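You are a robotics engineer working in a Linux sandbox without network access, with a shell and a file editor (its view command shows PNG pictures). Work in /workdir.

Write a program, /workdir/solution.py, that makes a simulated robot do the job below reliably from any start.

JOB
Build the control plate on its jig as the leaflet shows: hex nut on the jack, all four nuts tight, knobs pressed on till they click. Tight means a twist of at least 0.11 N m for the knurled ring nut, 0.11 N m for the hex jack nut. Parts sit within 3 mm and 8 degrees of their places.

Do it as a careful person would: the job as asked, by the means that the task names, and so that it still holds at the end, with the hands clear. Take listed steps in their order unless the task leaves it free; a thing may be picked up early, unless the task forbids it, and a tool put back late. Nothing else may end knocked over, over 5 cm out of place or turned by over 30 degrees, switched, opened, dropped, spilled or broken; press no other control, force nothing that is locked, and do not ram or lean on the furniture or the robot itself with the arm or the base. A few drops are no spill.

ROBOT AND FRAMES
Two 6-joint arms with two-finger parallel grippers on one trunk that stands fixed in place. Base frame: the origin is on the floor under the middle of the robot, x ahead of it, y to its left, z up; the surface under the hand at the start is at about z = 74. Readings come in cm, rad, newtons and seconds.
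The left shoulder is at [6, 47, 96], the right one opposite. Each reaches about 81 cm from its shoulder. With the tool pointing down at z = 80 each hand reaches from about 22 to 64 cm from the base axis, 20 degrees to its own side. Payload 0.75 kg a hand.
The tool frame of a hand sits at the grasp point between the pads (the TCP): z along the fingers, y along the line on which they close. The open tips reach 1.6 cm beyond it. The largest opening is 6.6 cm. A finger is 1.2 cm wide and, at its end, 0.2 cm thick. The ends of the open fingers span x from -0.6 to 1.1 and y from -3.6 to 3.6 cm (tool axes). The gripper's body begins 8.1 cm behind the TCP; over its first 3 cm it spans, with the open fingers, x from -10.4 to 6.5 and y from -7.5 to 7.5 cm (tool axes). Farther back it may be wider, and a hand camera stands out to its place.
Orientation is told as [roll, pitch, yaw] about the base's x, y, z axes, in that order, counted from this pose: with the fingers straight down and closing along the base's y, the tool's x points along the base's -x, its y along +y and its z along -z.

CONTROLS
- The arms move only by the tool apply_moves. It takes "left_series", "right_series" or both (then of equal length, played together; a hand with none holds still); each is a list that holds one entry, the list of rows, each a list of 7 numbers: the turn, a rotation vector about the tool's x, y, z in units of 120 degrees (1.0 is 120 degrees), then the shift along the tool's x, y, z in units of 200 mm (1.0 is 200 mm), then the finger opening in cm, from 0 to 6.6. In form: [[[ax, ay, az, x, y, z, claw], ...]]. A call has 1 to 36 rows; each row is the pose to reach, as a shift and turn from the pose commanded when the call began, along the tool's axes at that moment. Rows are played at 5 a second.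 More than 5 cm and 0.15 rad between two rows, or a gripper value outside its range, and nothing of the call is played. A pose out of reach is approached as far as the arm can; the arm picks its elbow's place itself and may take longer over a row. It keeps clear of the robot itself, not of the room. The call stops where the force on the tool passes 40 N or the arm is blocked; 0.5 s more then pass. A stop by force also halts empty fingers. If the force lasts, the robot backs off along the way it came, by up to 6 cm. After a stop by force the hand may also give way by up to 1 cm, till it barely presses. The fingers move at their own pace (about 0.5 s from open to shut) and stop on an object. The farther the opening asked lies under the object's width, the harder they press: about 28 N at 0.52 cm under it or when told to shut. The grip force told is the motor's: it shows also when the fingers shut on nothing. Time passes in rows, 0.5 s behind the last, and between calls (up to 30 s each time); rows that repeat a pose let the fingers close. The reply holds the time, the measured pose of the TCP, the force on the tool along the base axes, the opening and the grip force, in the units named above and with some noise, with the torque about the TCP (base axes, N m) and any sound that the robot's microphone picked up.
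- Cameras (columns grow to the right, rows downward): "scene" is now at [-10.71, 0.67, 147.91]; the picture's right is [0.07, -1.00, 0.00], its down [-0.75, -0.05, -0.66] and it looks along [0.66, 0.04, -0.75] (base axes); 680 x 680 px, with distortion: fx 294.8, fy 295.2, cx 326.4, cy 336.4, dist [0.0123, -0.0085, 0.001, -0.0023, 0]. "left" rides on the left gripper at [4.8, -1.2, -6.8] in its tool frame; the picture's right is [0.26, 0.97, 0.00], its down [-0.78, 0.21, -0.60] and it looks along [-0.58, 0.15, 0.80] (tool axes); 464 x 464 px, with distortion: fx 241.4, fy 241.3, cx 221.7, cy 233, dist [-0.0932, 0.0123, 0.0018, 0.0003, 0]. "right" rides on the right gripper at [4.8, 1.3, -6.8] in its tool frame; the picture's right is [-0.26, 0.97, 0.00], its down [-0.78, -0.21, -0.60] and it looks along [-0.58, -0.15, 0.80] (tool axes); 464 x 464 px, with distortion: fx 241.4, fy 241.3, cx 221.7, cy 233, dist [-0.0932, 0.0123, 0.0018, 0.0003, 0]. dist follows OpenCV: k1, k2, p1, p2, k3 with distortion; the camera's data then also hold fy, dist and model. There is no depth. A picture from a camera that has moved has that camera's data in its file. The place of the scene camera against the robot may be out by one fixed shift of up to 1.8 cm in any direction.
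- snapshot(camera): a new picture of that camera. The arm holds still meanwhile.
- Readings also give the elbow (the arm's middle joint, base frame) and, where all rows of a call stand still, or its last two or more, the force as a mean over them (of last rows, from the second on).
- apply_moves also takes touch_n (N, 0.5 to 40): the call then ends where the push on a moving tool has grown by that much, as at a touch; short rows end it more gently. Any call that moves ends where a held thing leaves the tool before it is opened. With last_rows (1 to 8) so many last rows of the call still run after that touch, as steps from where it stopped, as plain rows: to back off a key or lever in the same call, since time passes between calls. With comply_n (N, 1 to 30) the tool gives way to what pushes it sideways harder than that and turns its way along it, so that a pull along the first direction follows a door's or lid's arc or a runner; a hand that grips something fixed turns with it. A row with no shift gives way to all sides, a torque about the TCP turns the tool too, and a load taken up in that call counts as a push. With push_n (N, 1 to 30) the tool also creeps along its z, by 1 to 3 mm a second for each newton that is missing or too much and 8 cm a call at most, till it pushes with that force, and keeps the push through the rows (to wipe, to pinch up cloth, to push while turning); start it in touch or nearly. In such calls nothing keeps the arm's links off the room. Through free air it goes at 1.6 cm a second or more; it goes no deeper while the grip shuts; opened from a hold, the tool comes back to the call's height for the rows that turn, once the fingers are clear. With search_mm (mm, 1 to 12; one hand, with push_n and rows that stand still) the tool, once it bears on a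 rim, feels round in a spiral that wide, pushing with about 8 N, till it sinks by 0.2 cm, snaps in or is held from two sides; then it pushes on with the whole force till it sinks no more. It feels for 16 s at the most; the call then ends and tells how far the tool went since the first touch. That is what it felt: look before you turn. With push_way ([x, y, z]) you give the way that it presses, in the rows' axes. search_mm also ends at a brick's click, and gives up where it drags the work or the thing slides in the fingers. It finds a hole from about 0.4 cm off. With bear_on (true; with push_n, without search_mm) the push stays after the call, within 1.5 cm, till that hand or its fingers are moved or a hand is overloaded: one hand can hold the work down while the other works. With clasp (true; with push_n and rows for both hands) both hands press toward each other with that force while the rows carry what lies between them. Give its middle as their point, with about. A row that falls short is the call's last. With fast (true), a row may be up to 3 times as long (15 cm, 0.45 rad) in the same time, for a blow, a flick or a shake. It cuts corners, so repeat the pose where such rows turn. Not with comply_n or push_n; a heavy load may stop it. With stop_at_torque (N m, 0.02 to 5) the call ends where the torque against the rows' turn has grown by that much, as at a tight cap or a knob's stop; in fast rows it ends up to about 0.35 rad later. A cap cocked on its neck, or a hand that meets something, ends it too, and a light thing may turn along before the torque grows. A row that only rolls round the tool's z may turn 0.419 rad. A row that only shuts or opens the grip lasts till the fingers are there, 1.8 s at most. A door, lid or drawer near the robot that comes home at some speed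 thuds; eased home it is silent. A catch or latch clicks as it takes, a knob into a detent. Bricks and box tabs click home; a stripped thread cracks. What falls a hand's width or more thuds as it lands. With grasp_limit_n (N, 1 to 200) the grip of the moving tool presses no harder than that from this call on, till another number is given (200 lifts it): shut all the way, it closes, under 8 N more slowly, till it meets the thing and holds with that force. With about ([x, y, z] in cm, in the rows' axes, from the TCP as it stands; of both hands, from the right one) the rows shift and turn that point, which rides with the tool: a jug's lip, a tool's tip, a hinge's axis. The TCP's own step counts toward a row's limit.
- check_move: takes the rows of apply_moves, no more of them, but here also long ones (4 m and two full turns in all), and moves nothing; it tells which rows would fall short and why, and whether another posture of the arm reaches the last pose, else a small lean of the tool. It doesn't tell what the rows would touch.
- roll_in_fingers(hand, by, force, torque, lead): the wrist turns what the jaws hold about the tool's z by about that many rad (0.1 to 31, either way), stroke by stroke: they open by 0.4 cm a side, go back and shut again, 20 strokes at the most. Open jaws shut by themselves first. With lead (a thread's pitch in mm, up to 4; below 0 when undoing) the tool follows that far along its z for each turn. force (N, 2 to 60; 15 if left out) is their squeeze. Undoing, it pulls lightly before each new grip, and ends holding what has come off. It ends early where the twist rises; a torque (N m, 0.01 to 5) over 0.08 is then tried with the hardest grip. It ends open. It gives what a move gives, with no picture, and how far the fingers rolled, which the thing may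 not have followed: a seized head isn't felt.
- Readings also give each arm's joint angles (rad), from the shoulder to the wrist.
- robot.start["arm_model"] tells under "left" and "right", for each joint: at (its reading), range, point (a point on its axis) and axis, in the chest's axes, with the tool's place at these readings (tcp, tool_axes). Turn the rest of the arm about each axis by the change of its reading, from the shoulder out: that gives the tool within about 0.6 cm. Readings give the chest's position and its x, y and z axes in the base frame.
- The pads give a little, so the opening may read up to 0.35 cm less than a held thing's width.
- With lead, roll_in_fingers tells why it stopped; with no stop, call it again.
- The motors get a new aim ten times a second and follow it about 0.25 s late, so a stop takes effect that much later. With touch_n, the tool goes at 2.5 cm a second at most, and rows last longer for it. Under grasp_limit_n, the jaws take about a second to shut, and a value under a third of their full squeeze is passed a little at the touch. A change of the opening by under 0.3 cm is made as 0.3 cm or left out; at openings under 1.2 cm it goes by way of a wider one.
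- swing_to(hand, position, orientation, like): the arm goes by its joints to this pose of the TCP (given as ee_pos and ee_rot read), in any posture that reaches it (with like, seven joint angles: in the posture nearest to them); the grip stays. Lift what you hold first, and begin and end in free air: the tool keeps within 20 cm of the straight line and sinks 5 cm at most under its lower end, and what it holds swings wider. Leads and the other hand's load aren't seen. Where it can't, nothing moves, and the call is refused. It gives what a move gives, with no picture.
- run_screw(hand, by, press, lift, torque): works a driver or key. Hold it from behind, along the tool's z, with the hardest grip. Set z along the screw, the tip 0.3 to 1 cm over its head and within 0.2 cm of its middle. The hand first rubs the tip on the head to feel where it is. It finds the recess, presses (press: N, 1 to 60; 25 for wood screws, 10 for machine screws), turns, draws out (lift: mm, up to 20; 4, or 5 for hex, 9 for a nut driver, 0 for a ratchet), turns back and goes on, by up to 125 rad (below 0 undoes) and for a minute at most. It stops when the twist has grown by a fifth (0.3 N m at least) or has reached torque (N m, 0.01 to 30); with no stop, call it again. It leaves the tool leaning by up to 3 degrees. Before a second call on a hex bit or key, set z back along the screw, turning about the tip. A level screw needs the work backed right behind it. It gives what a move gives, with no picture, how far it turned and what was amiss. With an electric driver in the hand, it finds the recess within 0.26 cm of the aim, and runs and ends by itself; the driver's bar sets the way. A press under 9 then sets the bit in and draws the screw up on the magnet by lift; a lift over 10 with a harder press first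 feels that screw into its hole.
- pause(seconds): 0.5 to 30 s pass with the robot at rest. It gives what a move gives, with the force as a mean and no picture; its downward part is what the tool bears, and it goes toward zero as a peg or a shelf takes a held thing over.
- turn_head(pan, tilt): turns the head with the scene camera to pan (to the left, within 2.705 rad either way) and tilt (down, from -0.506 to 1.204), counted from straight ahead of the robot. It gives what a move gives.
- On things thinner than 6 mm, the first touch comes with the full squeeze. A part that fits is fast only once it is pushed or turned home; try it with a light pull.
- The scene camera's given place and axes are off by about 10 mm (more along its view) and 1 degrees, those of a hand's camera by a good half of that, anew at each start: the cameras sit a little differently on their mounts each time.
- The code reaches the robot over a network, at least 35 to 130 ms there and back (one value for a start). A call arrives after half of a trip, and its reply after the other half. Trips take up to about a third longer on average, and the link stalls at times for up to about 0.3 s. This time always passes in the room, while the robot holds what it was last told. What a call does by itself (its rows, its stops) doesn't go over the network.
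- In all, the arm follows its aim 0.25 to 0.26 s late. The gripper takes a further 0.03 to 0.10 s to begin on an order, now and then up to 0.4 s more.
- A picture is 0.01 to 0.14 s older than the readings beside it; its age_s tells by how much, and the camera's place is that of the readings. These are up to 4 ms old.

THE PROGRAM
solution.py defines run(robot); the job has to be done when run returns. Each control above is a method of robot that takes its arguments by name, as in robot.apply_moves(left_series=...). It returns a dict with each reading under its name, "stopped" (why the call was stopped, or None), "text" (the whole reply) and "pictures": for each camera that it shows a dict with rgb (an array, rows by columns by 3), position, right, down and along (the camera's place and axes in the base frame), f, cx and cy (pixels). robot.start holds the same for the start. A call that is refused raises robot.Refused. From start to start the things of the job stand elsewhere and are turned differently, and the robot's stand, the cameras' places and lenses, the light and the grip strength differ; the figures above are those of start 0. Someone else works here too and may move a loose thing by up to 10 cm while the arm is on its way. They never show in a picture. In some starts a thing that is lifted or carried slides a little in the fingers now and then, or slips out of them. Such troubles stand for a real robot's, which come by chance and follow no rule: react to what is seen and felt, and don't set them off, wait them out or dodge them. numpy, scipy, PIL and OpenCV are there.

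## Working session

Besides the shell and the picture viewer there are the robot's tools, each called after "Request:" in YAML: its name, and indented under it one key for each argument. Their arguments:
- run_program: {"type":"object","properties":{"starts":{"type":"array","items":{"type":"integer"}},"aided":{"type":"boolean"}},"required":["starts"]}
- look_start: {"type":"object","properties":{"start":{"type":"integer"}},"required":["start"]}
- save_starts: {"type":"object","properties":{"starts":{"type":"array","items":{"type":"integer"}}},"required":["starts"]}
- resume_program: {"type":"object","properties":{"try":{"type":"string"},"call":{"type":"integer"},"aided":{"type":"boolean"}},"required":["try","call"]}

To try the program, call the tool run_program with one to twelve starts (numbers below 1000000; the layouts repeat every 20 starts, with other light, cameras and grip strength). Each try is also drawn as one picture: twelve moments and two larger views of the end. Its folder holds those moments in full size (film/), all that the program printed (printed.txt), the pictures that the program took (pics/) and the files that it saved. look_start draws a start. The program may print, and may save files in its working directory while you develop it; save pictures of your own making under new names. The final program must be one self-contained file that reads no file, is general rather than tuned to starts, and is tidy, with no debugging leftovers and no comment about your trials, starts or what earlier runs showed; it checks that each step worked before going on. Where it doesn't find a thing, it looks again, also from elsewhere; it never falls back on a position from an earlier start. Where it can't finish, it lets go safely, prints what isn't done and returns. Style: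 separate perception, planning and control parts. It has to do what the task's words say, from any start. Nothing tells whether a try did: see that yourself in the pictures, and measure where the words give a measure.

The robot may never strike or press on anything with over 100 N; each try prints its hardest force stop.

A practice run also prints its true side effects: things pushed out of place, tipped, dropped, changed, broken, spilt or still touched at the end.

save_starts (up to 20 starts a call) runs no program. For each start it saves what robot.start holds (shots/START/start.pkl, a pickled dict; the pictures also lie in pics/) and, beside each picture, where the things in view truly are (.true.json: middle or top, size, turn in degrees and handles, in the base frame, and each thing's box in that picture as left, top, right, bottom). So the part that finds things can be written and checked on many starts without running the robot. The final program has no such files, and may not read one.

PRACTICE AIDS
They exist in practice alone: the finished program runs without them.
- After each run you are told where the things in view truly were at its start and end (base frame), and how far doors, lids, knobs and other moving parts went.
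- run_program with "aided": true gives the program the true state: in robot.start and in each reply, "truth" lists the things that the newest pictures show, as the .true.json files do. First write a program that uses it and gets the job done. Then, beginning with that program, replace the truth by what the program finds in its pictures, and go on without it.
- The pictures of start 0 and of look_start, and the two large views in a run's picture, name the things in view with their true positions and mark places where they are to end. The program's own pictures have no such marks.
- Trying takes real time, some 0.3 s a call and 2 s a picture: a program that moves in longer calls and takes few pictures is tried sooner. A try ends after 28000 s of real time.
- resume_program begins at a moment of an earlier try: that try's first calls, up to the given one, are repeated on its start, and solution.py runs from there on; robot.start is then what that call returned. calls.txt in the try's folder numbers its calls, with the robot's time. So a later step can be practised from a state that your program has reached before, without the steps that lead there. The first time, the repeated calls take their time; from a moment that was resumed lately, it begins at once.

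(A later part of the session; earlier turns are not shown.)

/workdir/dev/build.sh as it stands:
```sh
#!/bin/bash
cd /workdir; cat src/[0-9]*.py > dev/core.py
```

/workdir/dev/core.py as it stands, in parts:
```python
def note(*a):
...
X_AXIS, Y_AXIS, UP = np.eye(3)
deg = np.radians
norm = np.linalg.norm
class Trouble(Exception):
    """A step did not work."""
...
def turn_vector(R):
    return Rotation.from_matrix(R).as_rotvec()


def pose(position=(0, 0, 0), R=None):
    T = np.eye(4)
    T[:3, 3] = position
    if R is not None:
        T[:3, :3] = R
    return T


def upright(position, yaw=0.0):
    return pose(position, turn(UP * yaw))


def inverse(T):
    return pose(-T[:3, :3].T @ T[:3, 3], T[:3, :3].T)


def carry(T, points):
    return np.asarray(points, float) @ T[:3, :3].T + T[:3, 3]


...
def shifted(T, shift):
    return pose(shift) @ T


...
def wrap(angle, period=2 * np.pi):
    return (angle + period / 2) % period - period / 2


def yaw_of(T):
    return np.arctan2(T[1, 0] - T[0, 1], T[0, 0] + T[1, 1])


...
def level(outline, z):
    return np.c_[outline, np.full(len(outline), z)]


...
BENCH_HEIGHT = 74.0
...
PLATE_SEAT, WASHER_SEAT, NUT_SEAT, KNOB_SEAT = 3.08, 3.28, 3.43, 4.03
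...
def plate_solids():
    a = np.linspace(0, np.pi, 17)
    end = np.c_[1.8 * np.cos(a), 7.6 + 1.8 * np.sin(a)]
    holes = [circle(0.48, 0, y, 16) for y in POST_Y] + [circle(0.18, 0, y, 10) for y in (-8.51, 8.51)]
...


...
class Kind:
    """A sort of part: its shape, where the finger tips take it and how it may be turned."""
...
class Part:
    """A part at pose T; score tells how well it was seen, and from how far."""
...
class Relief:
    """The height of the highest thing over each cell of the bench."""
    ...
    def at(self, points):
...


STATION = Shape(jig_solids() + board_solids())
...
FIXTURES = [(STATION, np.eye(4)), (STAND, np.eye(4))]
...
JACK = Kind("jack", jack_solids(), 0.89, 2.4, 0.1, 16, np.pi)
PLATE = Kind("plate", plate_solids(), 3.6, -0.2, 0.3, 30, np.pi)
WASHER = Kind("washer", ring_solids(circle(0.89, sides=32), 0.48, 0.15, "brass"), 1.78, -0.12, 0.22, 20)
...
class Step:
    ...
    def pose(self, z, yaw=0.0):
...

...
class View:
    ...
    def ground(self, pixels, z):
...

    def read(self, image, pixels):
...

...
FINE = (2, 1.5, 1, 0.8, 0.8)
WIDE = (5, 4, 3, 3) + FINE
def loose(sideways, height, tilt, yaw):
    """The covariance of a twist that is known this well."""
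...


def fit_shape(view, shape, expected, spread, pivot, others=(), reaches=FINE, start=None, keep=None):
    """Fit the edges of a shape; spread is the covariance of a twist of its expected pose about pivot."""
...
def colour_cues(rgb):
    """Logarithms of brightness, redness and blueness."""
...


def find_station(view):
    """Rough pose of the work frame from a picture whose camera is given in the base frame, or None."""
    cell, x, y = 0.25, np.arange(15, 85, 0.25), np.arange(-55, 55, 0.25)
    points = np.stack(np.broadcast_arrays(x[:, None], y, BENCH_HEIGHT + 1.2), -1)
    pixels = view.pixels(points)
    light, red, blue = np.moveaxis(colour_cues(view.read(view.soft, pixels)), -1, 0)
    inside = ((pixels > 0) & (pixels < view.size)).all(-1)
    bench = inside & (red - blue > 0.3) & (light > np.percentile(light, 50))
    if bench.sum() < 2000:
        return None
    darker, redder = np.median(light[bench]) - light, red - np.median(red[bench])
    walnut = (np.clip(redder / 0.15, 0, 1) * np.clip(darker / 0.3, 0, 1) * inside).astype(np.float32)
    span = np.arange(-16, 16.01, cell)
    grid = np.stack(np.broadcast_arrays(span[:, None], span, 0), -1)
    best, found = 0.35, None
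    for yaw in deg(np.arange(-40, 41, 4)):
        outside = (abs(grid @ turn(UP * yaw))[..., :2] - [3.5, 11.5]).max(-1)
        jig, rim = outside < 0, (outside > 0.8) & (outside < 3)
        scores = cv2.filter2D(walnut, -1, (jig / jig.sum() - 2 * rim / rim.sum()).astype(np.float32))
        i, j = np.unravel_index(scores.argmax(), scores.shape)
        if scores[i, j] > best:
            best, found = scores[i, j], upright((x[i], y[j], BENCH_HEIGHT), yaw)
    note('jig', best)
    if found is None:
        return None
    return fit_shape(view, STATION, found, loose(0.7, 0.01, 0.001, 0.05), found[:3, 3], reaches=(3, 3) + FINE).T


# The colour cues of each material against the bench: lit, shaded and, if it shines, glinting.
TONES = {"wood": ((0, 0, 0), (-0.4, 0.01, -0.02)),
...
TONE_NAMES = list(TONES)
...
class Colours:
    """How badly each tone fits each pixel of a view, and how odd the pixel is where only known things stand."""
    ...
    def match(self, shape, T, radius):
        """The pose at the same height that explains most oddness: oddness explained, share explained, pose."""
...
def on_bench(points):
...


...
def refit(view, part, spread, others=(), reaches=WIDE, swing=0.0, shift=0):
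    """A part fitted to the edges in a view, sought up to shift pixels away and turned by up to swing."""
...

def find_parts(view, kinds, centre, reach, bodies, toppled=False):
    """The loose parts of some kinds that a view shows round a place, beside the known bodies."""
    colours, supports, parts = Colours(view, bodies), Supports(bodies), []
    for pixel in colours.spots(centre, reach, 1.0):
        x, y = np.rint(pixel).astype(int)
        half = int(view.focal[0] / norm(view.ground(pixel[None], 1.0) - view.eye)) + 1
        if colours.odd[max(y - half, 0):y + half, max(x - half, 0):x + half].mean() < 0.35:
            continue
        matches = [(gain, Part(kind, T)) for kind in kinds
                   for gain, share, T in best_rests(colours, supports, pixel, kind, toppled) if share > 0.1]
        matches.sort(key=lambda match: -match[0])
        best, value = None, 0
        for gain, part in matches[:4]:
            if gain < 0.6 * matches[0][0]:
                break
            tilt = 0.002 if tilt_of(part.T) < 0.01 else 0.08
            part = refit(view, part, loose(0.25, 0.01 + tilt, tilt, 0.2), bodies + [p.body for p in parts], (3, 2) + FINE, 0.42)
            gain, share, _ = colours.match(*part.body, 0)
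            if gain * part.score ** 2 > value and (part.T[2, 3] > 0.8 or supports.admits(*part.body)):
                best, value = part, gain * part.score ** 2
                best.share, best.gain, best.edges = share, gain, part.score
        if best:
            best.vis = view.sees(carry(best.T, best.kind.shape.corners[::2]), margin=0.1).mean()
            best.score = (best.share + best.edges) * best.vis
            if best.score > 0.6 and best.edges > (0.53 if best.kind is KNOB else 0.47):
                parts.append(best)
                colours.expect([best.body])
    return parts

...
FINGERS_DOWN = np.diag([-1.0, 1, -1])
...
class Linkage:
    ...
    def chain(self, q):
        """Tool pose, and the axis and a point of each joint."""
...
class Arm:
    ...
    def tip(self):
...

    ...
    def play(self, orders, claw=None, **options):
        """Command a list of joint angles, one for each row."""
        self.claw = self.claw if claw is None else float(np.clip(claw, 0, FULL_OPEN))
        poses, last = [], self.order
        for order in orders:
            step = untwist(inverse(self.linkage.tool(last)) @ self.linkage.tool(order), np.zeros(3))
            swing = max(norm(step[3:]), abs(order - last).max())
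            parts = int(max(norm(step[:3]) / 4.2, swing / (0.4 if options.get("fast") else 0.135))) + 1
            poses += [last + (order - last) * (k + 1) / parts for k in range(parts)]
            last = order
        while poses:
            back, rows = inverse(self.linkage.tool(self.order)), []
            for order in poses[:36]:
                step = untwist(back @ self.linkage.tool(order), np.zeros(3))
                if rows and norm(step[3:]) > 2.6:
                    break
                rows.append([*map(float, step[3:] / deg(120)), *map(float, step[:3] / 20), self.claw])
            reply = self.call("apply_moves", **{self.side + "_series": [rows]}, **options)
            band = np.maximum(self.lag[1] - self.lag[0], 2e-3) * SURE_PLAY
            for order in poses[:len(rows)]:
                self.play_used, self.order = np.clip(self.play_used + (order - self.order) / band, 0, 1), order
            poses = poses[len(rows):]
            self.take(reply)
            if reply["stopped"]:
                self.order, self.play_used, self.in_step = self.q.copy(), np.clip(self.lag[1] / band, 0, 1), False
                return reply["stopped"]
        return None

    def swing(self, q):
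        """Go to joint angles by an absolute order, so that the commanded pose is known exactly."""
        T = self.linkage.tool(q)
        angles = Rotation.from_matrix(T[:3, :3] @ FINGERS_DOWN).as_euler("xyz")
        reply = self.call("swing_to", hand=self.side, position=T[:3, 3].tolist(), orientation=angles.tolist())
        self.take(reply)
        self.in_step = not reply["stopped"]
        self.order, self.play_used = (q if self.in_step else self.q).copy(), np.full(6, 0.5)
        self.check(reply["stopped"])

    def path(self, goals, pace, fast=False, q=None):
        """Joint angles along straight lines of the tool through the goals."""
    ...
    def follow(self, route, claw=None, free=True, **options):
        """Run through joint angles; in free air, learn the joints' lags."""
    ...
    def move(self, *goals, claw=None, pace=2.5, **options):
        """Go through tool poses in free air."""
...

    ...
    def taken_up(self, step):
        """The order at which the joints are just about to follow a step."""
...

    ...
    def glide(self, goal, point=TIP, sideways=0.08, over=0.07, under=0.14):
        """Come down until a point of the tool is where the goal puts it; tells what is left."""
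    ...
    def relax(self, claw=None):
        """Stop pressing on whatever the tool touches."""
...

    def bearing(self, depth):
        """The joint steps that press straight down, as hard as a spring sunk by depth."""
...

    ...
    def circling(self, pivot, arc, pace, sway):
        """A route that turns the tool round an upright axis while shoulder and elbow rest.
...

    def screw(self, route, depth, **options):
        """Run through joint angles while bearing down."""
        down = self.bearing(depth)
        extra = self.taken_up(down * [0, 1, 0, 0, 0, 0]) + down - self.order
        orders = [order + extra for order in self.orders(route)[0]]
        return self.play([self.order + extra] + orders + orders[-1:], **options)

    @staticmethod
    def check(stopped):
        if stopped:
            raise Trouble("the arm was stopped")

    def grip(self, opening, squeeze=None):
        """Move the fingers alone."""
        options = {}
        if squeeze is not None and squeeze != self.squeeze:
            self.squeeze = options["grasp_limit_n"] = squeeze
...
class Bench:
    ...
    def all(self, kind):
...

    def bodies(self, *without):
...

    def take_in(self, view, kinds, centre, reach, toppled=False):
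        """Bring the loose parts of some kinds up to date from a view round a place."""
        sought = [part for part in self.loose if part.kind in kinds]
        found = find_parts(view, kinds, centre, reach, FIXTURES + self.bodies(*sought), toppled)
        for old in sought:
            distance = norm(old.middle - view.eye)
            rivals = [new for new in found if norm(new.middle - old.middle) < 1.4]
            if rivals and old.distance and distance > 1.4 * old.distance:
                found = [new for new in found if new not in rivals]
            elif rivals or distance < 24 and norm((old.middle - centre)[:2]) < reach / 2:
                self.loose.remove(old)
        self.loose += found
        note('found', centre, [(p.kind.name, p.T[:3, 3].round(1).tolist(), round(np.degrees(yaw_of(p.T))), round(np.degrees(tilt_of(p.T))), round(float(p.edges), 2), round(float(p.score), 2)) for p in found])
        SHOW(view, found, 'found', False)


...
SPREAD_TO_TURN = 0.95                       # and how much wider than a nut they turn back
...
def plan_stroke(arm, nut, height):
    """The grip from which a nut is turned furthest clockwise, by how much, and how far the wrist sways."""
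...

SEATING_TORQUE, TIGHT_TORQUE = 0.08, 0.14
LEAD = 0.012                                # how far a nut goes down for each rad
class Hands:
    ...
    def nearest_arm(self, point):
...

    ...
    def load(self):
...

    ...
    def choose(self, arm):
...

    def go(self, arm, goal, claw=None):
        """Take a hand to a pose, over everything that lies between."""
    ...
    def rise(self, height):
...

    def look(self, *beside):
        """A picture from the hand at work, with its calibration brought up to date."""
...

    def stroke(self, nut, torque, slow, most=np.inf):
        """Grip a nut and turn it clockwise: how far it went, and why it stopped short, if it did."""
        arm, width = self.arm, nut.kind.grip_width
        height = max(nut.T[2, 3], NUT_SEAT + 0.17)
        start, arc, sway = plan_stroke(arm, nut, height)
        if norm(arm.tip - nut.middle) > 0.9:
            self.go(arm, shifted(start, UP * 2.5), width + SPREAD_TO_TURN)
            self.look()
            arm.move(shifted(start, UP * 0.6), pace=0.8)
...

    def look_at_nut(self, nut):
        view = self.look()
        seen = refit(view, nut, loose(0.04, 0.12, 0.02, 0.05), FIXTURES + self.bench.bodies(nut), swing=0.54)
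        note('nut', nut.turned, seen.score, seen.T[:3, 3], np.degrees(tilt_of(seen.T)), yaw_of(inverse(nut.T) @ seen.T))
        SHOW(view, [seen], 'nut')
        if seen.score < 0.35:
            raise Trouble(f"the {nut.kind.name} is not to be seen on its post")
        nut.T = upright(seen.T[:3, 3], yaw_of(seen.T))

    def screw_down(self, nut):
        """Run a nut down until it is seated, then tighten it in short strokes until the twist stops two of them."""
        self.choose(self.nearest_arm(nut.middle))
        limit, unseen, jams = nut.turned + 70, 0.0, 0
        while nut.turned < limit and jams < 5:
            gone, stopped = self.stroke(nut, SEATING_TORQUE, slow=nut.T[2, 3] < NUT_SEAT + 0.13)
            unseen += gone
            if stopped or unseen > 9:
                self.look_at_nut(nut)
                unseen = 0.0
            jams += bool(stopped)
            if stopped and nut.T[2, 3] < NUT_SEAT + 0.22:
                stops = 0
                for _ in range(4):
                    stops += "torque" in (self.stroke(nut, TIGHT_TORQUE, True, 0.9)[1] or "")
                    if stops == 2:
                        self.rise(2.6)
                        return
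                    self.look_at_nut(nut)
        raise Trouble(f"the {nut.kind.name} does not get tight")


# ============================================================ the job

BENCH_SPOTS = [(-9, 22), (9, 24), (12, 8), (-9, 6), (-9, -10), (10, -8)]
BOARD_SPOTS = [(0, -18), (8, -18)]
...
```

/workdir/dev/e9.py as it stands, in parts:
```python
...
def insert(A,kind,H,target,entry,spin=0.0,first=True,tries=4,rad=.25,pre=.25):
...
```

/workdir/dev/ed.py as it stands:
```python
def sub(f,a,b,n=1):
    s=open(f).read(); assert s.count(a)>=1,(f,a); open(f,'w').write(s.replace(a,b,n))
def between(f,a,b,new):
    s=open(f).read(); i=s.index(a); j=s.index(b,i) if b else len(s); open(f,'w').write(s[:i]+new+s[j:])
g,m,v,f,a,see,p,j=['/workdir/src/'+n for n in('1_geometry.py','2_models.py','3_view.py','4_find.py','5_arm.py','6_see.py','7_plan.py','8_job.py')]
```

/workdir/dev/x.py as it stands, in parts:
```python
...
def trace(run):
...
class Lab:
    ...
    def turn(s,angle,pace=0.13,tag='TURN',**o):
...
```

```bash
cd /workdir; cat > dev/tr.py <<'EOF'
import sys,pickle,glob,numpy as np
np.set_printoptions(precision=0,suppress=True,linewidth=220)
R=sorted(glob.glob(f'/workdir/runs/*{sys.argv[1]}'))[-1]; a,b=int(sys.argv[2]),int(sys.argv[3])
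f=open(R+'/trace.pkl','rb'); last=None
def I(v): return '['+' '.join(f'{x:4.0f}' for x in v)+']'
while True:
    try: d=pickle.load(f)
    except EOFError: break
    if a<=d['n']<=b and last is not None and last['side']==d['side']:
        print(d['n'],'/'.join(d['who'][1:3])[:18].ljust(18),'tip',' '.join(f'{x:6.2f}' for x in d['tip']),'do',I((d['order']-last['order'])[:5]*1e3),'dq',I((d['q']-last['q'])[:5]*1e3),'lag',I((d['q']-d['order'])[:5]*1e3),'u',I(d['used'][:3]*10),'F',I(d['force']),f"{d['opening']:.2f}",'STOP' if d['stopped'] else '')
    if d['n']==b: print('lagmodel',d['lag']*1e3,'q',np.round(d['q']*1000))
    last=d
EOF
python3 dev/tr.py 033_start121 596 670
```

```text
597 relax/free         tip  -0.18  -2.37   3.45 do [  -1  -20   -6    3   -2] dq [   0   -2    4    1    2] lag [   0   24   19   -1   -2] u [   3    5    0] F [  -5   -4    0] 2.55 
599 follow/grip        tip   0.41  -1.84   3.49 do [   0    0    0    5    9] dq [  -0    2   -5    5    2] lag [   0   26   14   -1   -9] u [   5    5    5] F [   7    8    0] 2.55 
600 nudge/glide        tip   0.30  -1.97   3.50 do [   0    0    0    2   15] dq [  -0   -0   -1    0    9] lag [  -0   26   14   -3  -15] u [   5    5    5] F [   6    5   -2] 2.55 
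601 nudge/glide        tip  -0.05  -2.16   3.48 do [   0    0    0    3    7] dq [   0   -1    3    4   14] lag [   0   25   17   -2   -8] u [   5    5    5] F [  -1   -1   -2] 2.55 
602 nudge/glide        tip   0.14  -2.01   3.50 do [  -0    0   -0   -4  -16] dq [  -0    0   -2   -0   -9] lag [  -0   25   15    2   -1] u [   5    5    5] F [   2    2   -0] 2.55 
603 grip/grip          tip   0.19  -2.04   3.53 do [   0    0    0    0    0] dq [  -1   -1    2   -1   -2] lag [  -1   24   16    1   -3] u [   5    5    5] F [  -3   -3    0] 1.57 
604 grip/exp           tip   0.19  -2.05   3.53 do [   0   23    1    0    0] dq [  -0   -0    1   -0   -0] lag [  -1    1   16    1   -3] u [   5   10    7] F [  -3   -3    3] 1.57 
605 follow/turn        tip   0.25  -2.14   3.51 do [   0    0    0    7   -5] dq [  -1    1   -2    2   -2] lag [  -2    2   14   -4   -0] u [   5   10    7] F [  -7   -8    3] 1.54 
607 relax/free         tip   0.23  -2.09   3.51 do [  -2  -24   -2   -3    4] dq [   0    1   -3    2    2] lag [   0   28   13    1   -2] u [   1    4    5] F [   3    4   -2] 2.66 
609 follow/grip        tip   0.26  -2.09   3.48 do [   0    0    0   -1    8] dq [  -0   -0    1   -6    2] lag [   0   27   15   -4   -8] u [   5    5    5] F [   1   -0   -2] 2.66 
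610 nudge/glide        tip   0.15  -2.06   3.51 do [   0    0    0    6    2] dq [  -1   -0   -1    7    4] lag [  -1   27   14   -3   -5] u [   5    5    5] F [   1    2   -1] 2.66 
611 grip/grip          tip   0.16  -2.08   3.52 do [   0    0    0    0    0] dq [  -0   -0    0   -0   -0] lag [  -1   27   14   -3   -5] u [   5    5    5] F [   2    2   -1] 1.57 
612 grip/exp           tip   0.15  -2.08   3.52 do [   0   23    1    0    0] dq [   0   -0    1    0   -0] lag [  -1    4   13   -3   -6] u [   5   10    7] F [   4    2    3] 1.57 
613 follow/turn        tip   0.14  -2.11   3.52 do [   0    0    0    6  -11] dq [  -0    1   -2    1    2] lag [  -1    5   12   -8    7] u [   5   10    7] F [  -6   -6   -1] 1.57 STOP
615 relax/free         tip   0.26  -1.95   3.77 do [  -1  -22   -4   -7   11] dq [  -0    1  -10    1    5] lag [   0   27    6    0    1] u [   7    3    0] F [  -2   -2   -3] 2.58 
617 follow/grip        tip   0.26  -1.89   3.87 do [   0    0    0    0    0] dq [   0   -3    2   -0   -2] lag [   0   24    8   -0   -1] u [   5    5    5] F [  -1   -2   -4] 2.58 
618 nudge/glide        tip   0.30  -1.94   3.91 do [  -0   22    0   -2    9] dq [  -0    0   -2   -2    3] lag [   0    2    7   -0   -8] u [   5   10    5] F [   3    4    0] 2.58 
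619 nudge/glide        tip   0.20  -2.04   3.90 do [   0    2    0    4    6] dq [  -0    0   -1    0    7] lag [  -0   -0    6   -4   -7] u [   5   10    5] F [   1   -1    0] 2.58 
620 nudge/glide        tip   0.17  -2.06   3.91 do [   0    2    0    2   -0] dq [   1   -0   -0   -1    2] lag [   0   -3    6   -7   -5] u [   5   10    5] F [  -5   -6   -1] 2.58 
621 nudge/glide        tip   0.10  -1.94   3.94 do [   0    3   -0    2   -8] dq [   0   -0   -0    7   -1] lag [   0   -6    5   -2    2] u [   5   10    5] F [  -6   -5    1] 2.58 
622 nudge/glide        tip   0.22  -1.92   3.91 do [  -0    3    0   -7   -1] dq [  -0    1   -2   -4   -3] lag [   0   -7    3    1    0] u [   5   10    5] F [   0    1    1] 2.58 
623 nudge/glide        tip   0.23  -1.96   3.92 do [  -0    3    0   -1   10] dq [   0   -0    0   -2    1] lag [   0  -10    3    1   -8] u [   5   10    5] F [  -5   -3    1] 2.58 
624 nudge/glide        tip   0.21  -1.99   3.91 do [   0    3    0    3    3] dq [   0    0    0   -0    1] lag [   1  -12    4   -3  -10] u [   5   10    5] F [  -1   -2    1] 2.58 
625 nudge/glide        tip   0.05  -2.02   3.89 do [   0    3    0    1    2] dq [   0    0    1    4    5] lag [   1  -15    4    1   -7] u [   5   10    5] F [  -4   -2    0] 2.58 
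626 grip/grip          tip   0.10  -2.10   3.94 do [   0    0    0    0    0] dq [  -2   -2    2   -0    0] lag [  -1  -17    6    0   -6] u [   5   10    5] F [  -2   -1    4] 0.48 
627 grip/exp           tip   0.10  -2.10   3.93 do [   0    3    1   -0    0] dq [   0    0    0    0   -0] lag [  -1  -19    5    0   -7] u [   5   10    7] F [   5    3    8] 0.48 
628 follow/turn        tip   0.06  -2.12   3.94 do [   0    0    0    8  -10] dq [   1    0   -1    5   -1] lag [  -0  -19    4   -3    1] u [   5   10    7] F [  -2   -4    5] 0.45 
630 relax/free         tip   0.23  -1.92   4.21 do [  -0  -45  -12   -2    5] dq [  -0    1  -12    1    4] lag [   0   27    4   -0    0] u [   4    0    0] F [   2    3   -3] 2.66 
632 follow/grip        tip   0.14  -1.88   4.35 do [   0    0    0    0   12] dq [   0   -2   -2   -1    9] lag [   0   26    3   -1   -3] u [   5    5    5] F [  -0   -0   -4] 2.66 
633 nudge/glide        tip   0.30  -1.81   4.36 do [  -0   27    0   -6   -7] dq [  -0   -1    1   -3   -8] lag [   0   -2    3    3   -4] u [   5   10    5] F [  -3   -3   -0] 2.66 
634 nudge/glide        tip   0.19  -2.14   4.33 do [  -0    7    0   -2   12] dq [  -0   -1    4   -7   11] lag [  -0  -11    7   -2   -5] u [   5   10    5] F [  -5   -5    1] 2.66 
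635 nudge/glide        tip   0.20  -2.08   4.13 do [   0    7   -0    7  -14] dq [   1    5   -2   -0   -4] lag [   1  -13    5   -9    5] u [   5   10    5] F [  -9  -10    2] 2.66 
636 nudge/glide        tip   0.19  -1.78   4.11 do [   0    5   -0    3   -4] dq [  -0    0    0   11  -10] lag [   0  -18    5   -1   -2] u [   5   10    5] F [  -2   -0    2] 2.66 
637 nudge/glide        tip   0.15  -2.11   3.75 do [  -0    5    0   -9   12] dq [  -0    6    2  -10    5] lag [   0  -17    7   -1   -8] u [   5   10    5] F [  -7   -7    2] 2.66 
638 nudge/glide        tip   0.10  -2.02   3.61 do [   0    2   -0    5  -10] dq [   0    4   -3    4    0] lag [   0  -15    4   -2    2] u [   5   10    5] F [  -6   -5    2] 2.66 
639 grip/grip          tip   0.15  -2.01   3.59 do [   0    0    0    0    0] dq [   0   -0    1   -2   -3] lag [   0  -15    5   -3   -2] u [   5   10    5] F [   6    5   11] 1.57 
640 grip/exp           tip   0.14  -2.01   3.60 do [   0    3    1   -0    0] dq [  -0    1   -2    1    3] lag [   0  -17    1   -2    1] u [   5   10    7] F [  -9  -10    4] 1.57 
641 follow/turn        tip   0.12  -2.06   3.60 do [   0    0    0    5   -5] dq [   0   -0    1   -0    0] lag [   0  -18    2   -8    7] u [   5   10    7] F [  -6   -6   -2] 1.57 STOP
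643 relax/free         tip   0.29  -1.89   3.92 do [   0  -44  -14   -7   11] dq [  -1   -0  -11    1    5] lag [  -1   26    5    0    1] u [   7    3    0] F [   1    2   -3] 2.58 
645 follow/grip        tip   0.30  -1.85   3.96 do [   0    0    0    0    0] dq [   0    0   -2   -1    1] lag [  -0   26    3   -1    2] u [   5    5    5] F [   6    6   -3] 2.58 
646 nudge/glide        tip   0.24  -1.91   3.99 do [  -0   23    0   -2   11] dq [  -0   -2    2    0    3] lag [  -0    2    5    2   -7] u [   5   10    5] F [  -3   -2   -2] 2.58 
647 nudge/glide        tip   0.23  -1.92   4.00 do [  -0    3    0   -1    4] dq [  -0    1   -2    1    3] lag [  -1   -1    3    4   -8] u [   5   10    5] F [  -2   -1   -0] 2.58 
648 nudge/glide        tip   0.18  -2.08   4.02 do [  -0    4    0   -1    3] dq [   0   -2    3   -4    5] lag [  -0   -6    5    1   -7] u [   5   10    5] F [   6    6    1] 2.58 
649 nudge/glide        tip   0.19  -2.06   4.03 do [   0    4   -0    5   -9] dq [   0    1   -2    0    1] lag [  -0   -9    4   -4    4] u [   5   10    5] F [ -10  -10    1] 2.58 
650 nudge/glide        tip   0.24  -1.99   4.02 do [   0    4   -0    2   -3] dq [   0    1   -2   -1   -2] lag [   0  -12    1   -7    5] u [   5   10    5] F [  -4   -4    2] 2.58 
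651 nudge/glide        tip   0.16  -1.96   3.99 do [   0    4    0    2    7] dq [  -0    0    1    4    0] lag [  -0  -15    2   -4   -2] u [   5   10    5] F [  -4   -3    2] 2.58 
652 nudge/glide        tip   0.18  -1.93   3.93 do [  -0    3    0   -4    0] dq [  -0    0    1    1   -3] lag [  -1  -18    3    2   -6] u [   5   10    5] F [   3    3    3] 2.58 
653 nudge/glide        tip  -0.09  -2.16   3.39 do [  -0    3    0   -2    2] dq [   1    9    1   -0    7] lag [   0  -12    4    3   -1] u [   5   10    5] F [ -10  -11    0] 2.58 
654 grip/grip          tip  -0.07  -2.12   3.41 do [   0    0    0    0    0] dq [   0    0   -1    0   -1] lag [   0  -12    3    4   -1] u [   5   10    5] F [  -5   -5    3] 1.62 
655 grip/exp           tip  -0.07  -2.12   3.41 do [   0    3    1   -0   -0] dq [   0    0    0    0    0] lag [   0  -14    2    4   -1] u [   5   10    7] F [  -6   -6    4] 1.62 
656 follow/turn        tip  -0.08  -2.08   3.43 do [   0    0    0   14   -7] dq [   1    2   -5    5    0] lag [   1  -12   -3   -5    6] u [   5   10    7] F [  -3   -3    5] 1.57 
658 relax/free         tip   0.13  -1.83   3.89 do [   1  -39  -19   -3   10] dq [  -0   -1  -15    2    6] lag [  -0   26    1    1    2] u [   7    0    0] F [  -4   -3   -4] 2.55 
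660 follow/grip        tip   0.03  -1.86   3.95 do [   0    0    0   -1   16] dq [  -0   -2    2   -2    8] lag [  -0   24    3   -1   -6] u [   5    5    5] F [  10   11   -2] 2.55 
661 nudge/glide        tip   0.18  -1.90   3.95 do [  -0   23    0  -10   -7] dq [  -1    1   -2   -5   -2] lag [  -1    2    1    3   -1] u [   4   10    5] F [   4    3    0] 2.55 
662 nudge/glide        tip   0.12  -2.05   3.92 do [  -0    3    0   -3    9] dq [   0   -0    1   -3    5] lag [  -0   -1    2    3   -4] u [   4   10    5] F [   4    4    0] 2.55 
663 nudge/glide        tip   0.22  -2.02   3.91 do [  -0    3   -0   -0   -9] dq [   0    1   -2   -3   -2] lag [  -0   -3   -0    0    3] u [   4   10    5] F [   0   -1   -0] 2.55 
664 nudge/glide        tip   0.16  -2.07   3.76 do [   0    3    0    4    6] dq [   0   -1    8    0   -7] lag [  -0   -7    8   -4  -10] u [   4   10    5] F [   7    6    0] 2.55 
665 nudge/glide        tip   0.17  -2.05   3.76 do [   0    2   -0    2   -8] dq [   0    1   -2    0    1] lag [   0   -8    6   -5   -0] u [   4   10    5] F [ -10  -10    0] 2.55 
666 nudge/glide        tip   0.24  -1.98   3.84 do [   0    2   -0    1   -2] dq [  -0    2   -7    0    4] lag [  -0   -8   -1   -6    5] u [   5   10    5] F [  -8   -9    1] 2.55 
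667 nudge/glide        tip   0.15  -1.93   3.83 do [   0    4    0    1    7] dq [   0   -2    4    4   -3] lag [   0  -14    3   -3   -6] u [   5   10    5] F [  -3   -4    1] 2.55 
668 nudge/glide        tip   0.15  -1.94   3.80 do [  -0    3    0   -5    1] dq [  -0    0    1   -0   -1] lag [   0  -17    4    2   -7] u [   4   10    5] F [   3    3    3] 2.55 
669 grip/grip          tip   0.17  -2.11   3.76 do [   0    0    0    0    0] dq [  -1   -0    2   -3    3] lag [  -1  -17    5   -1   -5] u [   4   10    5] F [  -9  -10    2] 1.54 
670 grip/exp           tip   0.18  -2.10   3.75 do [   0    3    1    0   -0] dq [  -0    1   -1   -0    0] lag [  -1  -19    3   -1   -4] u [   4   10    7] F [   3    3    6] 1.54 
lagmodel [[-3.  4. 11. -3. -8. -3.]
 [ 3. 49. 21.  0.  0. -0.]] q [  788.  -417.   726.    11.  1318. -2617.]
```

```bash
cd /workdir/dev; cat > t22.py <<'EOF'
from harness import *
import x,sys
np.set_printoptions(precision=2,suppress=True,linewidth=200)
for run,ck in (('032_start121','ck0463'),('032_start122','ck0454'),('032_start120','ck0167')):
    job=load(f'/workdir/runs/{run}/{ck}.pkl'); tr=x.trace(run)
    for arm in job.hands.arms:
        D=[];ok=True
        for t in tr:
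            if t['side']!=arm.side: continue
            if t['stopped']: ok=False
            tool,axes,points=arm.linkage.chain(t['q'])
            tau=np.cross(axes,tool[:3,3]-points)@t['force']/100+axes@t['moment']
            if t['who'][1]!='swing' and t['who'][0]!='swing': D.append((ok,bool(t['stopped']),*tau,*((t['q']-t['order'])*1e3),*t['q'],t['n']))
            if 'swing' in t['who'][:1]: ok=True
        D=np.array(D,float); G=D[D[:,0]==1]; S=D[D[:,1]==1]
        if len(G)<40: continue
        print(run,arm.side,len(G),len(S))
        for j in range(6):
            q=G[:,14:20]; 
            def feats(q): return np.c_[np.ones(len(q)),np.cos(q[:,1]),np.cos(q[:,1]+q[:,2])]
            A=np.c_[G[:,2+j],feats(q)]; c=np.linalg.lstsq(A,G[:,8+j],rcond=None)[0]
            r=G[:,8+j]-A@c
            c1=np.polyfit(G[:,2+j],G[:,8+j],1)
            pred=np.c_[S[:,2+j],feats(S[:,14:20])]@c if len(S) else np.zeros(1)
            print(' ',j,'mrad/Nm',c,'res',r.std().round(2),'sd',G[:,8+j].std().round(2),'simple',c1,(G[:,8+j]-np.polyval(c1,G[:,2+j])).std().round(2),'tau range',np.percentile(G[:,2+j],[5,95]),'| after stop tau',S[:,2+j].mean().round(2) if len(S) else '',S[:,2+j].std().round(2) if len(S) else '','lag',pred.mean().round(1),pred.std().round(1))
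EOF
python3 t22.py 2>&1 | tail -60
```

```text
032_start121 left 97 0
  0 mrad/Nm [ 2.61 -1.07  3.36 -2.3 ] res 1.91 sd 2.32 simple [ 2.93 -0.47] 2.07 tau range [-0.52  0.58] | after stop tau   lag 0.0 0.0
  1 mrad/Nm [ 3.1  12.84 -6.69  6.81] res 11.68 sd 12.77 simple [ 3.12 13.67] 11.8 tau range [-2.27  2.52] | after stop tau   lag 0.0 0.0
  2 mrad/Nm [ 1.33 -7.9   4.98 11.32] res 4.92 sd 6.26 simple [1.58 6.21] 5.16 tau range [-2.46  4.27] | after stop tau   lag 0.0 0.0
  3 mrad/Nm [ 7.08  2.39 -1.67 -0.68] res 2.83 sd 2.93 simple [5.89 0.44] 2.86 tau range [-0.19  0.15] | after stop tau   lag 0.0 0.0
  4 mrad/Nm [ 0.65  5.55  0.21 -6.22] res 4.67 sd 4.79 simple [0.6  0.09] 4.7 tau range [-1.59  3.41] | after stop tau   lag 0.0 0.0
  5 mrad/Nm [-2.98  5.1   0.52 -5.84] res 3.44 sd 3.47 simple [1.84 0.2 ] 3.47 tau range [-0.04  0.04] | after stop tau   lag 0.0 0.0
032_start121 right 1028 37
  0 mrad/Nm [ 2.79  0.59 -0.46 -0.23] res 1.79 sd 2.06 simple [ 2.79 -0.03] 1.79 tau range [-0.54  0.57] | after stop tau -0.01 0.24 lag -0.1 0.7
  1 mrad/Nm [  3.04   2.   -11.58  27.91] res 11.14 sd 12.33 simple [ 3.12 17.88] 11.2 tau range [-3.43  2.06] | after stop tau 0.93 0.97 lag 20.7 3.0
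  2 mrad/Nm [  0.64 -10.26   3.34  14.13] res 4.81 sd 5.06 simple [0.69 5.9 ] 4.87 tau range [-3.09  3.66] | after stop tau 1.97 1.04 lag 7.4 0.7
  3 mrad/Nm [ 6.37  4.93 -0.9  -5.24] res 2.4 sd 2.58 simple [ 6.46 -0.77] 2.41 tau range [-0.25  0.19] | after stop tau 0.03 0.08 lag -0.6 0.5
  4 mrad/Nm [  1.36  19.01   0.84 -21.06] res 5.17 sd 5.51 simple [1.31 0.09] 5.24 tau range [-1.92  2.68] | after stop tau 1.33 0.58 lag 1.7 0.8
  5 mrad/Nm [ 86.82 -10.4    2.7    9.04] res 4.38 sd 7.41 simple [86.19  0.43] 4.41 tau range [-0.19  0.05] | after stop tau 0.06 0.07 lag 6.2 5.7
032_start122 left 102 0
  0 mrad/Nm [ 0.55 -0.36  0.44 -0.13] res 2.52 sd 2.52 simple [ 0.55 -0.11] 2.52 tau range [-0.49  0.43] | after stop tau   lag 0.0 0.0
  1 mrad/Nm [ 5.36 25.68 -7.43 -4.23] res 12.49 sd 14.51 simple [ 5.21 15.73] 12.59 tau range [-1.94  2.47] | after stop tau   lag 0.0 0.0
  2 mrad/Nm [  0.   -53.16   4.84  60.3 ] res 7.38 sd 8.38 simple [0.51 5.46] 8.32 tau range [-2.66  3.75] | after stop tau   lag 0.0 0.0
  3 mrad/Nm [ 9.33  4.74 -0.26 -4.38] res 2.94 sd 3.12 simple [9.51 0.54] 2.95 tau range [-0.2   0.15] | after stop tau   lag 0.0 0.0
  4 mrad/Nm [  1.07  31.02   3.15 -36.66] res 5.84 sd 6.48 simple [1.08 0.24] 6.3 tau range [-1.95  2.85] | after stop tau   lag 0.0 0.0
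  5 mrad/Nm [12.62  0.06 -4.61  4.57] res 4.13 sd 4.27 simple [12.28  0.44] 4.26 tau range [-0.05  0.04] | after stop tau   lag 0.0 0.0
032_start122 right 973 39
  0 mrad/Nm [ 2.53 -3.95  1.41  2.65] res 1.8 sd 2.07 simple [ 2.52 -0.19] 1.81 tau range [-0.66  0.56] | after stop tau -0.0 0.52 lag -0.2 1.3
  1 mrad/Nm [  3.02 -12.32 -24.95  55.04] res 13.05 sd 14.56 simple [ 3.07 17.1 ] 13.2 tau range [-4.08  2.26] | after stop tau 1.02 1.01 lag 20.2 3.0
  2 mrad/Nm [ 0.53 -0.63  5.44  1.43] res 6.41 sd 6.55 simple [0.54 5.61] 6.42 tau range [-3.56  4.16] | after stop tau 1.96 1.32 lag 6.7 0.7
  3 mrad/Nm [ 9.58 -9.46 -2.61 11.65] res 2.93 sd 3.27 simple [ 9.81 -0.83] 2.96 tau range [-0.24  0.2 ] | after stop tau 0.07 0.17 lag -0.2 1.6
  4 mrad/Nm [  1.15  12.72   2.53 -15.56] res 5.5 sd 5.82 simple [1.17 0.34] 5.52 tau range [-2.19  3.14] | after stop tau 1.25 0.8 lag 1.7 0.9
  5 mrad/Nm [65.35  0.95  3.92 -4.55] res 4.22 sd 5.43 simple [65.24  0.2 ] 4.23 tau range [-0.06  0.06] | after stop tau 0.02 0.03 lag 1.6 2.0
032_start120 left 264 1
  0 mrad/Nm [ 3.22 -1.15  3.15 -1.36] res 2.64 sd 2.97 simple [ 3.57 -0.27] 2.73 tau range [-0.47  0.64] | after stop tau 0.35 0.0 lag 1.1 0.0
  1 mrad/Nm [  1.65  37.73 -30.96  -2.11] res 14.14 sd 15.91 simple [ 0.46 15.51] 15.9 tau range [-2.04  2.6 ] | after stop tau 1.04 0.0 lag 15.1 0.0
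  2 mrad/Nm [ 2.69 15.32 -5.23 -9.79] res 9.11 sd 11.46 simple [2.31 3.33] 9.2 tau range [-3.34  4.67] | after stop tau 1.14 0.0 lag 6.1 0.0
  3 mrad/Nm [ 0.43 -4.36 -0.08  5.18] res 2.32 sd 2.36 simple [0.57 0.3 ] 2.36 tau range [-0.2   0.18] | after stop tau 0.11 0.0 lag 0.1 0.0
  4 mrad/Nm [-1.07  2.86  9.31 -8.53] res 6.43 sd 6.75 simple [-0.54  0.87] 6.67 tau range [-2.02  3.76] | after stop tau 0.43 0.0 lag 1.8 0.0
  5 mrad/Nm [19.49 -1.5   3.25 -1.14] res 3.82 sd 3.95 simple [22.14 -0.33] 3.89 tau range [-0.05  0.04] | after stop tau 0.01 0.0 lag -0.0 0.0
```

```bash
cd /workdir; python3 - <<'EOF'
import re,glob,numpy as np
for R in sorted(glob.glob('runs/03[12]_*')):
    L=open(R+'/log.txt').read().split('\n'); n=0; out=[]; task=''
    for i,l in enumerate(L):
        if ' TASK ' in l or 'CHECKPOINT' in l: task=l[:40]
        if '] grip ' in l: n+=1; kind=None; g=l
        m=re.match(r'\[(\d+)\] held (.*?) ([\d.]+) ([\d.]+) \[(.*)\]',l)
        if m:
            v=np.array(m[5].split(),float); kind=m[2]
            if np.linalg.norm(v[:3])>.2 or np.linalg.norm(v[3:5])>.09: out.append(f'{m[1]} {m[2]} {m[3]}/{m[4]} {v.round(2)}')
        if 'TEXT' in l and 'left the tool' in l and 'stroke' not in L[i+1]: out.append(f'{l[:34]} LEFT {kind}')
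        if 'heard' in l and 'snap' not in l: out.append(l[:6]+' '+l[l.index('heard'):][:30])
    print(R[5:],n,'carries'); [print('    ',o) for o in out[:12]]
EOF
```

```text
031_start100 20 carries
     [228] TEXT left stopped in row 5 ( LEFT washer
     412 washer 0.139/0.187 [ 0.04 -0.1   0.08  0.1   0.06  0.  ]
     499 washer 0.385/0.563 [ 0.02 -0.02  0.04 -0.19 -0.11  0.  ]
     1085 hex nut 0.781/0.846 [-0.1  -0.13  0.2  -0.02  0.    0.01]
031_start101 16 carries
031_start102 16 carries
     [331] TEXT right stopped in row 4  LEFT washer
     [351] TEXT right stopped in row 3  LEFT washer
     [371] TEXT right stopped in row 4  LEFT washer
     [555]  heard: thud, thud']
031_start103 21 carries
     262 washer 0.618/0.409 [ 0.08 -0.2   0.05 -0.02 -0.    0.  ]
     412 washer 0.636/0.617 [ 0.07  0.21  0.05  0.   -0.   -0.  ]
031_start104 10 carries
031_start106 12 carries
     [468] TEXT left stopped in row 14  LEFT washer
031_start107 5 carries
031_start109 19 carries
     531 ring nut 0.738/0.786 [-0.15 -0.08  0.12 -0.01  0.02 -0.  ]
     650 ring nut 0.587/0.722 [-0.08 -0.11  0.12 -0.09  0.06 -0.02]
     683 ring nut 0.520/0.735 [-0.02 -0.03  0.04 -0.11  0.06 -0.03]
     710 ring nut 0.539/0.724 [-0.04 -0.07  0.05 -0.11  0.04 -0.01]
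     1058 ring nut 0.497/0.567 [-0.07  0.04  0.14  0.05  0.08  0.01]
     1080 ring nut 0.527/0.580 [-0.01  0.02  0.02  0.05  0.08  0.01]
031_start111 5 carries
031_start115 6 carries
031_start117 16 carries
     624 ring nut 0.755/0.805 [-0.16 -0.1   0.14 -0.01  0.02 -0.  ]
     954 hex nut 0.776/0.820 [-0.13  0.01  0.18 -0.    0.01  0.  ]
031_start118 13 carries
032_start120 5 carries
     [177] TEXT left stopped in row 11  LEFT plate
032_start121 14 carries
032_start122 13 carries
     413 washer 0.512/0.546 [-0.12 -0.17 -0.03  0.01 -0.01  0.  ]
```

```bash
cd /workdir/dev; cp -r ../src ../old/src032; cat > /tmp/p1.py <<'EOF'
import sys; sys.path.insert(0,'/workdir/dev')
from ed import *
sub(a,"""                self.order, self.play_used, self.in_step = self.q.copy(), np.clip(self.lag[1] / band, 0, 1), False
""","""                self.order, self.play_used, self.in_step = self.q - self.lag.mean(0), np.full(6, 0.5), False
""")
sub(a,"""        self.order, self.play_used = (q if self.in_step else self.q).copy(), np.full(6, 0.5)
""","""        self.order, self.play_used = q.copy() if self.in_step else self.q - self.lag.mean(0), np.full(6, 0.5)
""")
between(a,"    def screw(self","    @staticmethod\n    def check",'''    def clamp(self, depth):
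        """Shut the fingers, then bear down."""
        down = self.bearing(depth)
        self.play([self.order, self.taken_up(down * [0, 1, 0, 0, 0, 0]) + down], 0)

''')
sub(m,"""PLATE = Kind("plate", plate_solids(), 3.6, -0.2, 0.3, 30, np.pi)""","""PLATE = Kind("plate", plate_solids(), 3.6, -0.65, 0.75, 30, np.pi)""")
sub(j,"SEATING_TORQUE, TIGHT_TORQUE = 0.08, 0.14","SEATING_TORQUE, TIGHT_TORQUE = 0.07, 0.13")
between(j,"    def stroke(self","    def look_at_nut",'''    def take_nut(self, nut):
        """Grip a nut at the start of a stroke; tells how far it can be turned, and how far the wrist sways."""
        arm, width = self.arm, nut.kind.grip_width
        height = max(nut.T[2, 3], NUT_SEAT + 0.16)
        start, arc, sway = plan_stroke(arm, nut, height)
        if norm(arm.tip - nut.middle) > 0.9:
            self.go(arm, shifted(start, UP * 2.5), width + SPREAD_TO_TURN)
            self.look()
            arm.move(shifted(start, UP * 0.6), pace=0.8)
        else:
            back = wrap(yaw_of(start @ inverse(arm.tool)) - 2.5) + 2.5
            arm.check(arm.follow(arm.circling(nut.middle, back, 0.36, sway), free=False, fast=True))
        for _ in range(4):
            miss = arm.glide(start, sideways=0.13 if nut.turned else 0.08, over=0.1, under=height - NUT_SEAT - 0.04)
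            if miss[2] > -0.17 and norm(miss[:2]) < 0.3:
                arm.clamp(0.2)
                note('regrip', miss, arm.opening, arm.tip)
                off_the_washer = arm.opening < width - 0.02 or arm.tip[2] > NUT_SEAT + 0.15
                if -0.32 < arm.opening - width < 0.2 and off_the_washer:
                    return arc, sway
                arm.relax(width + SPREAD_TO_TURN)
            self.rise(1.0)
        raise Trouble(f"the fingers missed the {nut.kind.name}")

    def turn_nut(self, nut, arc, sway, **options):
        """Turn the gripped nut clockwise; tells why the arm stopped short, if it did."""
        arm, roll = self.arm, self.arm.q[5]
        route = arm.circling(nut.middle, -arc, 0.36 if options.get("fast") else 0.13, sway)
        stopped = arm.follow(route, free=False, **options)
        gone = arm.q[5] - roll
        note('stroke', list(options.values()), sway, arc, gone, bool(stopped), arm.moment, arm.tip, arm.force, arm.opening, (arm.q - arm.order)[5])
        z = max(nut.T[2, 3] - LEAD * gone * (nut.turned > 3), NUT_SEAT)
        nut.T, nut.turned = upright([*nut.T[:2, 3], z], yaw_of(arm.tool @ pose(R=FINGERS_DOWN))), nut.turned + gone
        return stopped or ""

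''')
between(j,"    def screw_down(self","\n\n# ============================================================ the job",'''    def tighten(self, nut):
        """Tighten a seated nut; tells whether the twist has passed TIGHT_TORQUE in two grips."""
        passes = 0
        for _ in range(5):
            _, sway = self.take_nut(nut)
            if "torque" in self.turn_nut(nut, 0.7, sway, stop_at_torque=TIGHT_TORQUE):
                self.turn_nut(nut, 0.25, sway)      # a stop lets the hand swing back a little
                passes += 1
            self.arm.relax(nut.kind.grip_width + SPREAD_TO_TURN)
            if passes == 2:
                return True
            self.look_at_nut(nut)
        return False

    def screw_down(self, nut):
        """Run a nut down stroke by stroke until it is seated, and tighten it."""
        self.choose(self.nearest_arm(nut.middle))
        limit, seen_at, stops = nut.turned + 60, nut.turned, 0
        while nut.turned < limit and stops < 5:
            stopped = self.turn_nut(nut, *self.take_nut(nut), fast=True, stop_at_torque=SEATING_TORQUE)
            self.arm.relax(nut.kind.grip_width + SPREAD_TO_TURN)
            stops += bool(stopped)
            if stopped or nut.turned > seen_at + 9:
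                self.look_at_nut(nut)
                seen_at = nut.turned
            if stopped and nut.T[2, 3] < NUT_SEAT + 0.22 and self.tighten(nut):
                self.rise(2.6)
                return
        raise Trouble(f"the {nut.kind.name} does not get tight")
''')
# plate finder
between(f,"def find_station","# The colour cues of each",'''def best_oblong(values, cell, half_size, yaws):
    """Where on a grid an oblong holds the highest values against its rim: contrast, index and turn."""
    span = np.arange(-int(16 / cell), int(16 / cell) + 1) * cell
    grid, found = np.stack(np.broadcast_arrays(span[:, None], span, 0), -1), []
    for yaw in yaws:
        outside = (abs(grid @ turn(UP * yaw))[..., :2] - half_size).max(-1)
        inside, rim = outside < 0, (outside > 0.8) & (outside < 3)
        scores = cv2.filter2D(values, -1, (inside / inside.sum() - 2 * rim / rim.sum()).astype(np.float32))
        found.append((scores.max(), np.unravel_index(scores.argmax(), scores.shape), yaw))
    return max(found)


def find_station(view):
    """Rough pose of the work frame from a picture whose camera is given in the base frame, or None."""
    x, y = np.arange(15, 85, 0.25), np.arange(-55, 55, 0.25)
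    points = np.stack(np.broadcast_arrays(x[:, None], y, BENCH_HEIGHT + 1.2), -1)
    pixels = view.pixels(points)
    light, red, blue = np.moveaxis(colour_cues(view.read(view.soft, pixels)), -1, 0)
    inside = ((pixels > 0) & (pixels < view.size)).all(-1)
    bench = inside & (red - blue > 0.3) & (light > np.percentile(light, 50))
    if bench.sum() < 2000:
        return None
    darker, redder = np.median(light[bench]) - light, red - np.median(red[bench])
    walnut = (np.clip(redder / 0.15, 0, 1) * np.clip(darker / 0.3, 0, 1) * inside).astype(np.float32)
    contrast, index, yaw = best_oblong(walnut, 0.25, (3.5, 11.5), deg(np.arange(-40, 41, 4)))
    if contrast < 0.35:
        return None
    found = upright(points[index] - UP * 1.2, yaw)
    return fit_shape(view, STATION, found, loose(0.7, 0.01, 0.001, 0.05), found[:3, 3], reaches=(3, 3) + FINE).T


''')
sub(f,"def find_parts(view",'''def settled(relief, T):
    """The pose in which the plate rests on a relief when it is lowered from a pose."""
    x, y = np.linspace(-1.7, 1.7, 18), np.linspace(-8.6, 8.6, 60)
    points = carry(T, np.stack(np.broadcast_arrays(x[:, None], y, 0), -1).reshape(-1, 3))[:, :2]
    planes = ConvexHull(np.vstack([level(points, relief.at(points)), level(points, -1)])).equations
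    planes = planes[planes[:, 2] > 0.3]
    heights = -(planes[:, :2] @ T[:2, 3] + planes[:, 3]) / planes[:, 2]
    return pose([*T[:2, 3], heights.min()], turn(np.cross(UP, planes[heights.argmin(), :3])) @ turn(UP * yaw_of(T)))


def find_plate(view, centre, reach, bodies):
    """The plate, in a list, if a view shows it loose round a place."""
    colours, relief, parts = Colours(view, bodies), Relief(bodies), []
    steel = np.clip(colours.odd - colours.misfit[TONE_NAMES.index("steel")], 0, 1)
    span = np.arange(-reach - 10, reach + 10, 0.3)
    for z in (0.4, 1.9, 4):
        points = np.stack(np.broadcast_arrays(centre[0] + span[:, None], centre[1] + span, z), -1)
        values = view.read(steel, view.pixels(points)) * on_bench(points)
        contrast, index, yaw = best_oblong(values, 0.3, (1.7, 9.0), deg(np.arange(-90, 90, 4)))
        if contrast > 0.25:
            part = Part(PLATE, upright(points[index], yaw))
            for _ in range(2):
                rest = settled(relief, part.T)
                rest[:3, 3] = view.ground(view.pixels(part.T[:3, 3])[None], rest[2, 3])[0]
                part = refit(view, Part(PLATE, rest), loose(0.4, 0.1, 0.03, 0.04), bodies, (6, 5) + WIDE, shift=10)
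            note('plate', z, contrast, part.score, part.T[:3, 3], np.degrees(turn_vector(part.T[:3, :3])), settled(relief, part.T)[2, 3])
            part.edges = part.score
            parts.append(part)
    return sorted((part for part in parts if part.score > 0.6), key=lambda part: -part.score)[:1]


def find_parts(view''')
sub(see,"""        found = find_parts(view, kinds, centre, reach, FIXTURES + self.bodies(*sought), toppled)
""","""        known = FIXTURES + self.bodies(*sought)
        found = find_plate(view, centre, reach, known) if PLATE in kinds else find_parts(view, kinds, centre, reach, known, toppled)
""")
EOF
python3 /tmp/p1.py; bash build.sh; sed -n 1,25p t13.py
```

```text
import sys; sys.path.insert(0,'/workdir/dev')
from harness import *
KINDS={k.name:k for k in RINGS+TALL_PARTS+(PLATE,)}
def getview(f):
    d=pickle.load(open(f,'rb')); T=d['T']
    v=View(dict(rgb=cv2.imdecode(d['png'],1),f=d['focal'][0],fy=d['focal'][1],cx=d['centre'][0],cy=d['centre'][1],dist=d['lens'],right=T[:3,0],down=T[:3,1],along=T[:3,2],position=T[:3,3]))
    v.tool=d['tool']; v.opening=d['opening']; v.screens=fingers_at(v.tool,v.opening)
    return v,d
SEAT={'pot':POT_FLOOR,'jack':JACK_FLOOR,'plate':PLATE_SEAT,'washer':WASHER_SEAT}
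def nominal(n,T):
    y=0 if n=='plate' else min(POST_Y,key=lambda y:abs(y-T[1,3]))
    return Part(KINDS[n],upright((0,y,SEAT.get(n,T[2,3])),yaw_of(T) if n=='hex nut' else 0))
if __name__=='__main__':
  for s in sys.argv[1:]:
    print('==',s)
    for f in sorted(glob.glob(f'/workdir/runs/031_start{s}/v*_put.pkl')):
        v,d=getview(f); parts=[nominal(*b) for b in d['bodies']]
        n,T=d['parts'][0]
        if abs(T[0,3])>1: continue
        parts.append(nominal(n,T)); t=time.process_time()
        C=Colours(v,[]); out=[]
        for p in parts:
            sh,ar=C.vouch(p,FIXTURES+[o.body for o in parts if o is not p])
            out.append(f'{p.kind.name[:2]}{int(sh*100):3d}/{ar:.1f}')
        print(f[-12:-8],' '.join(out))
```

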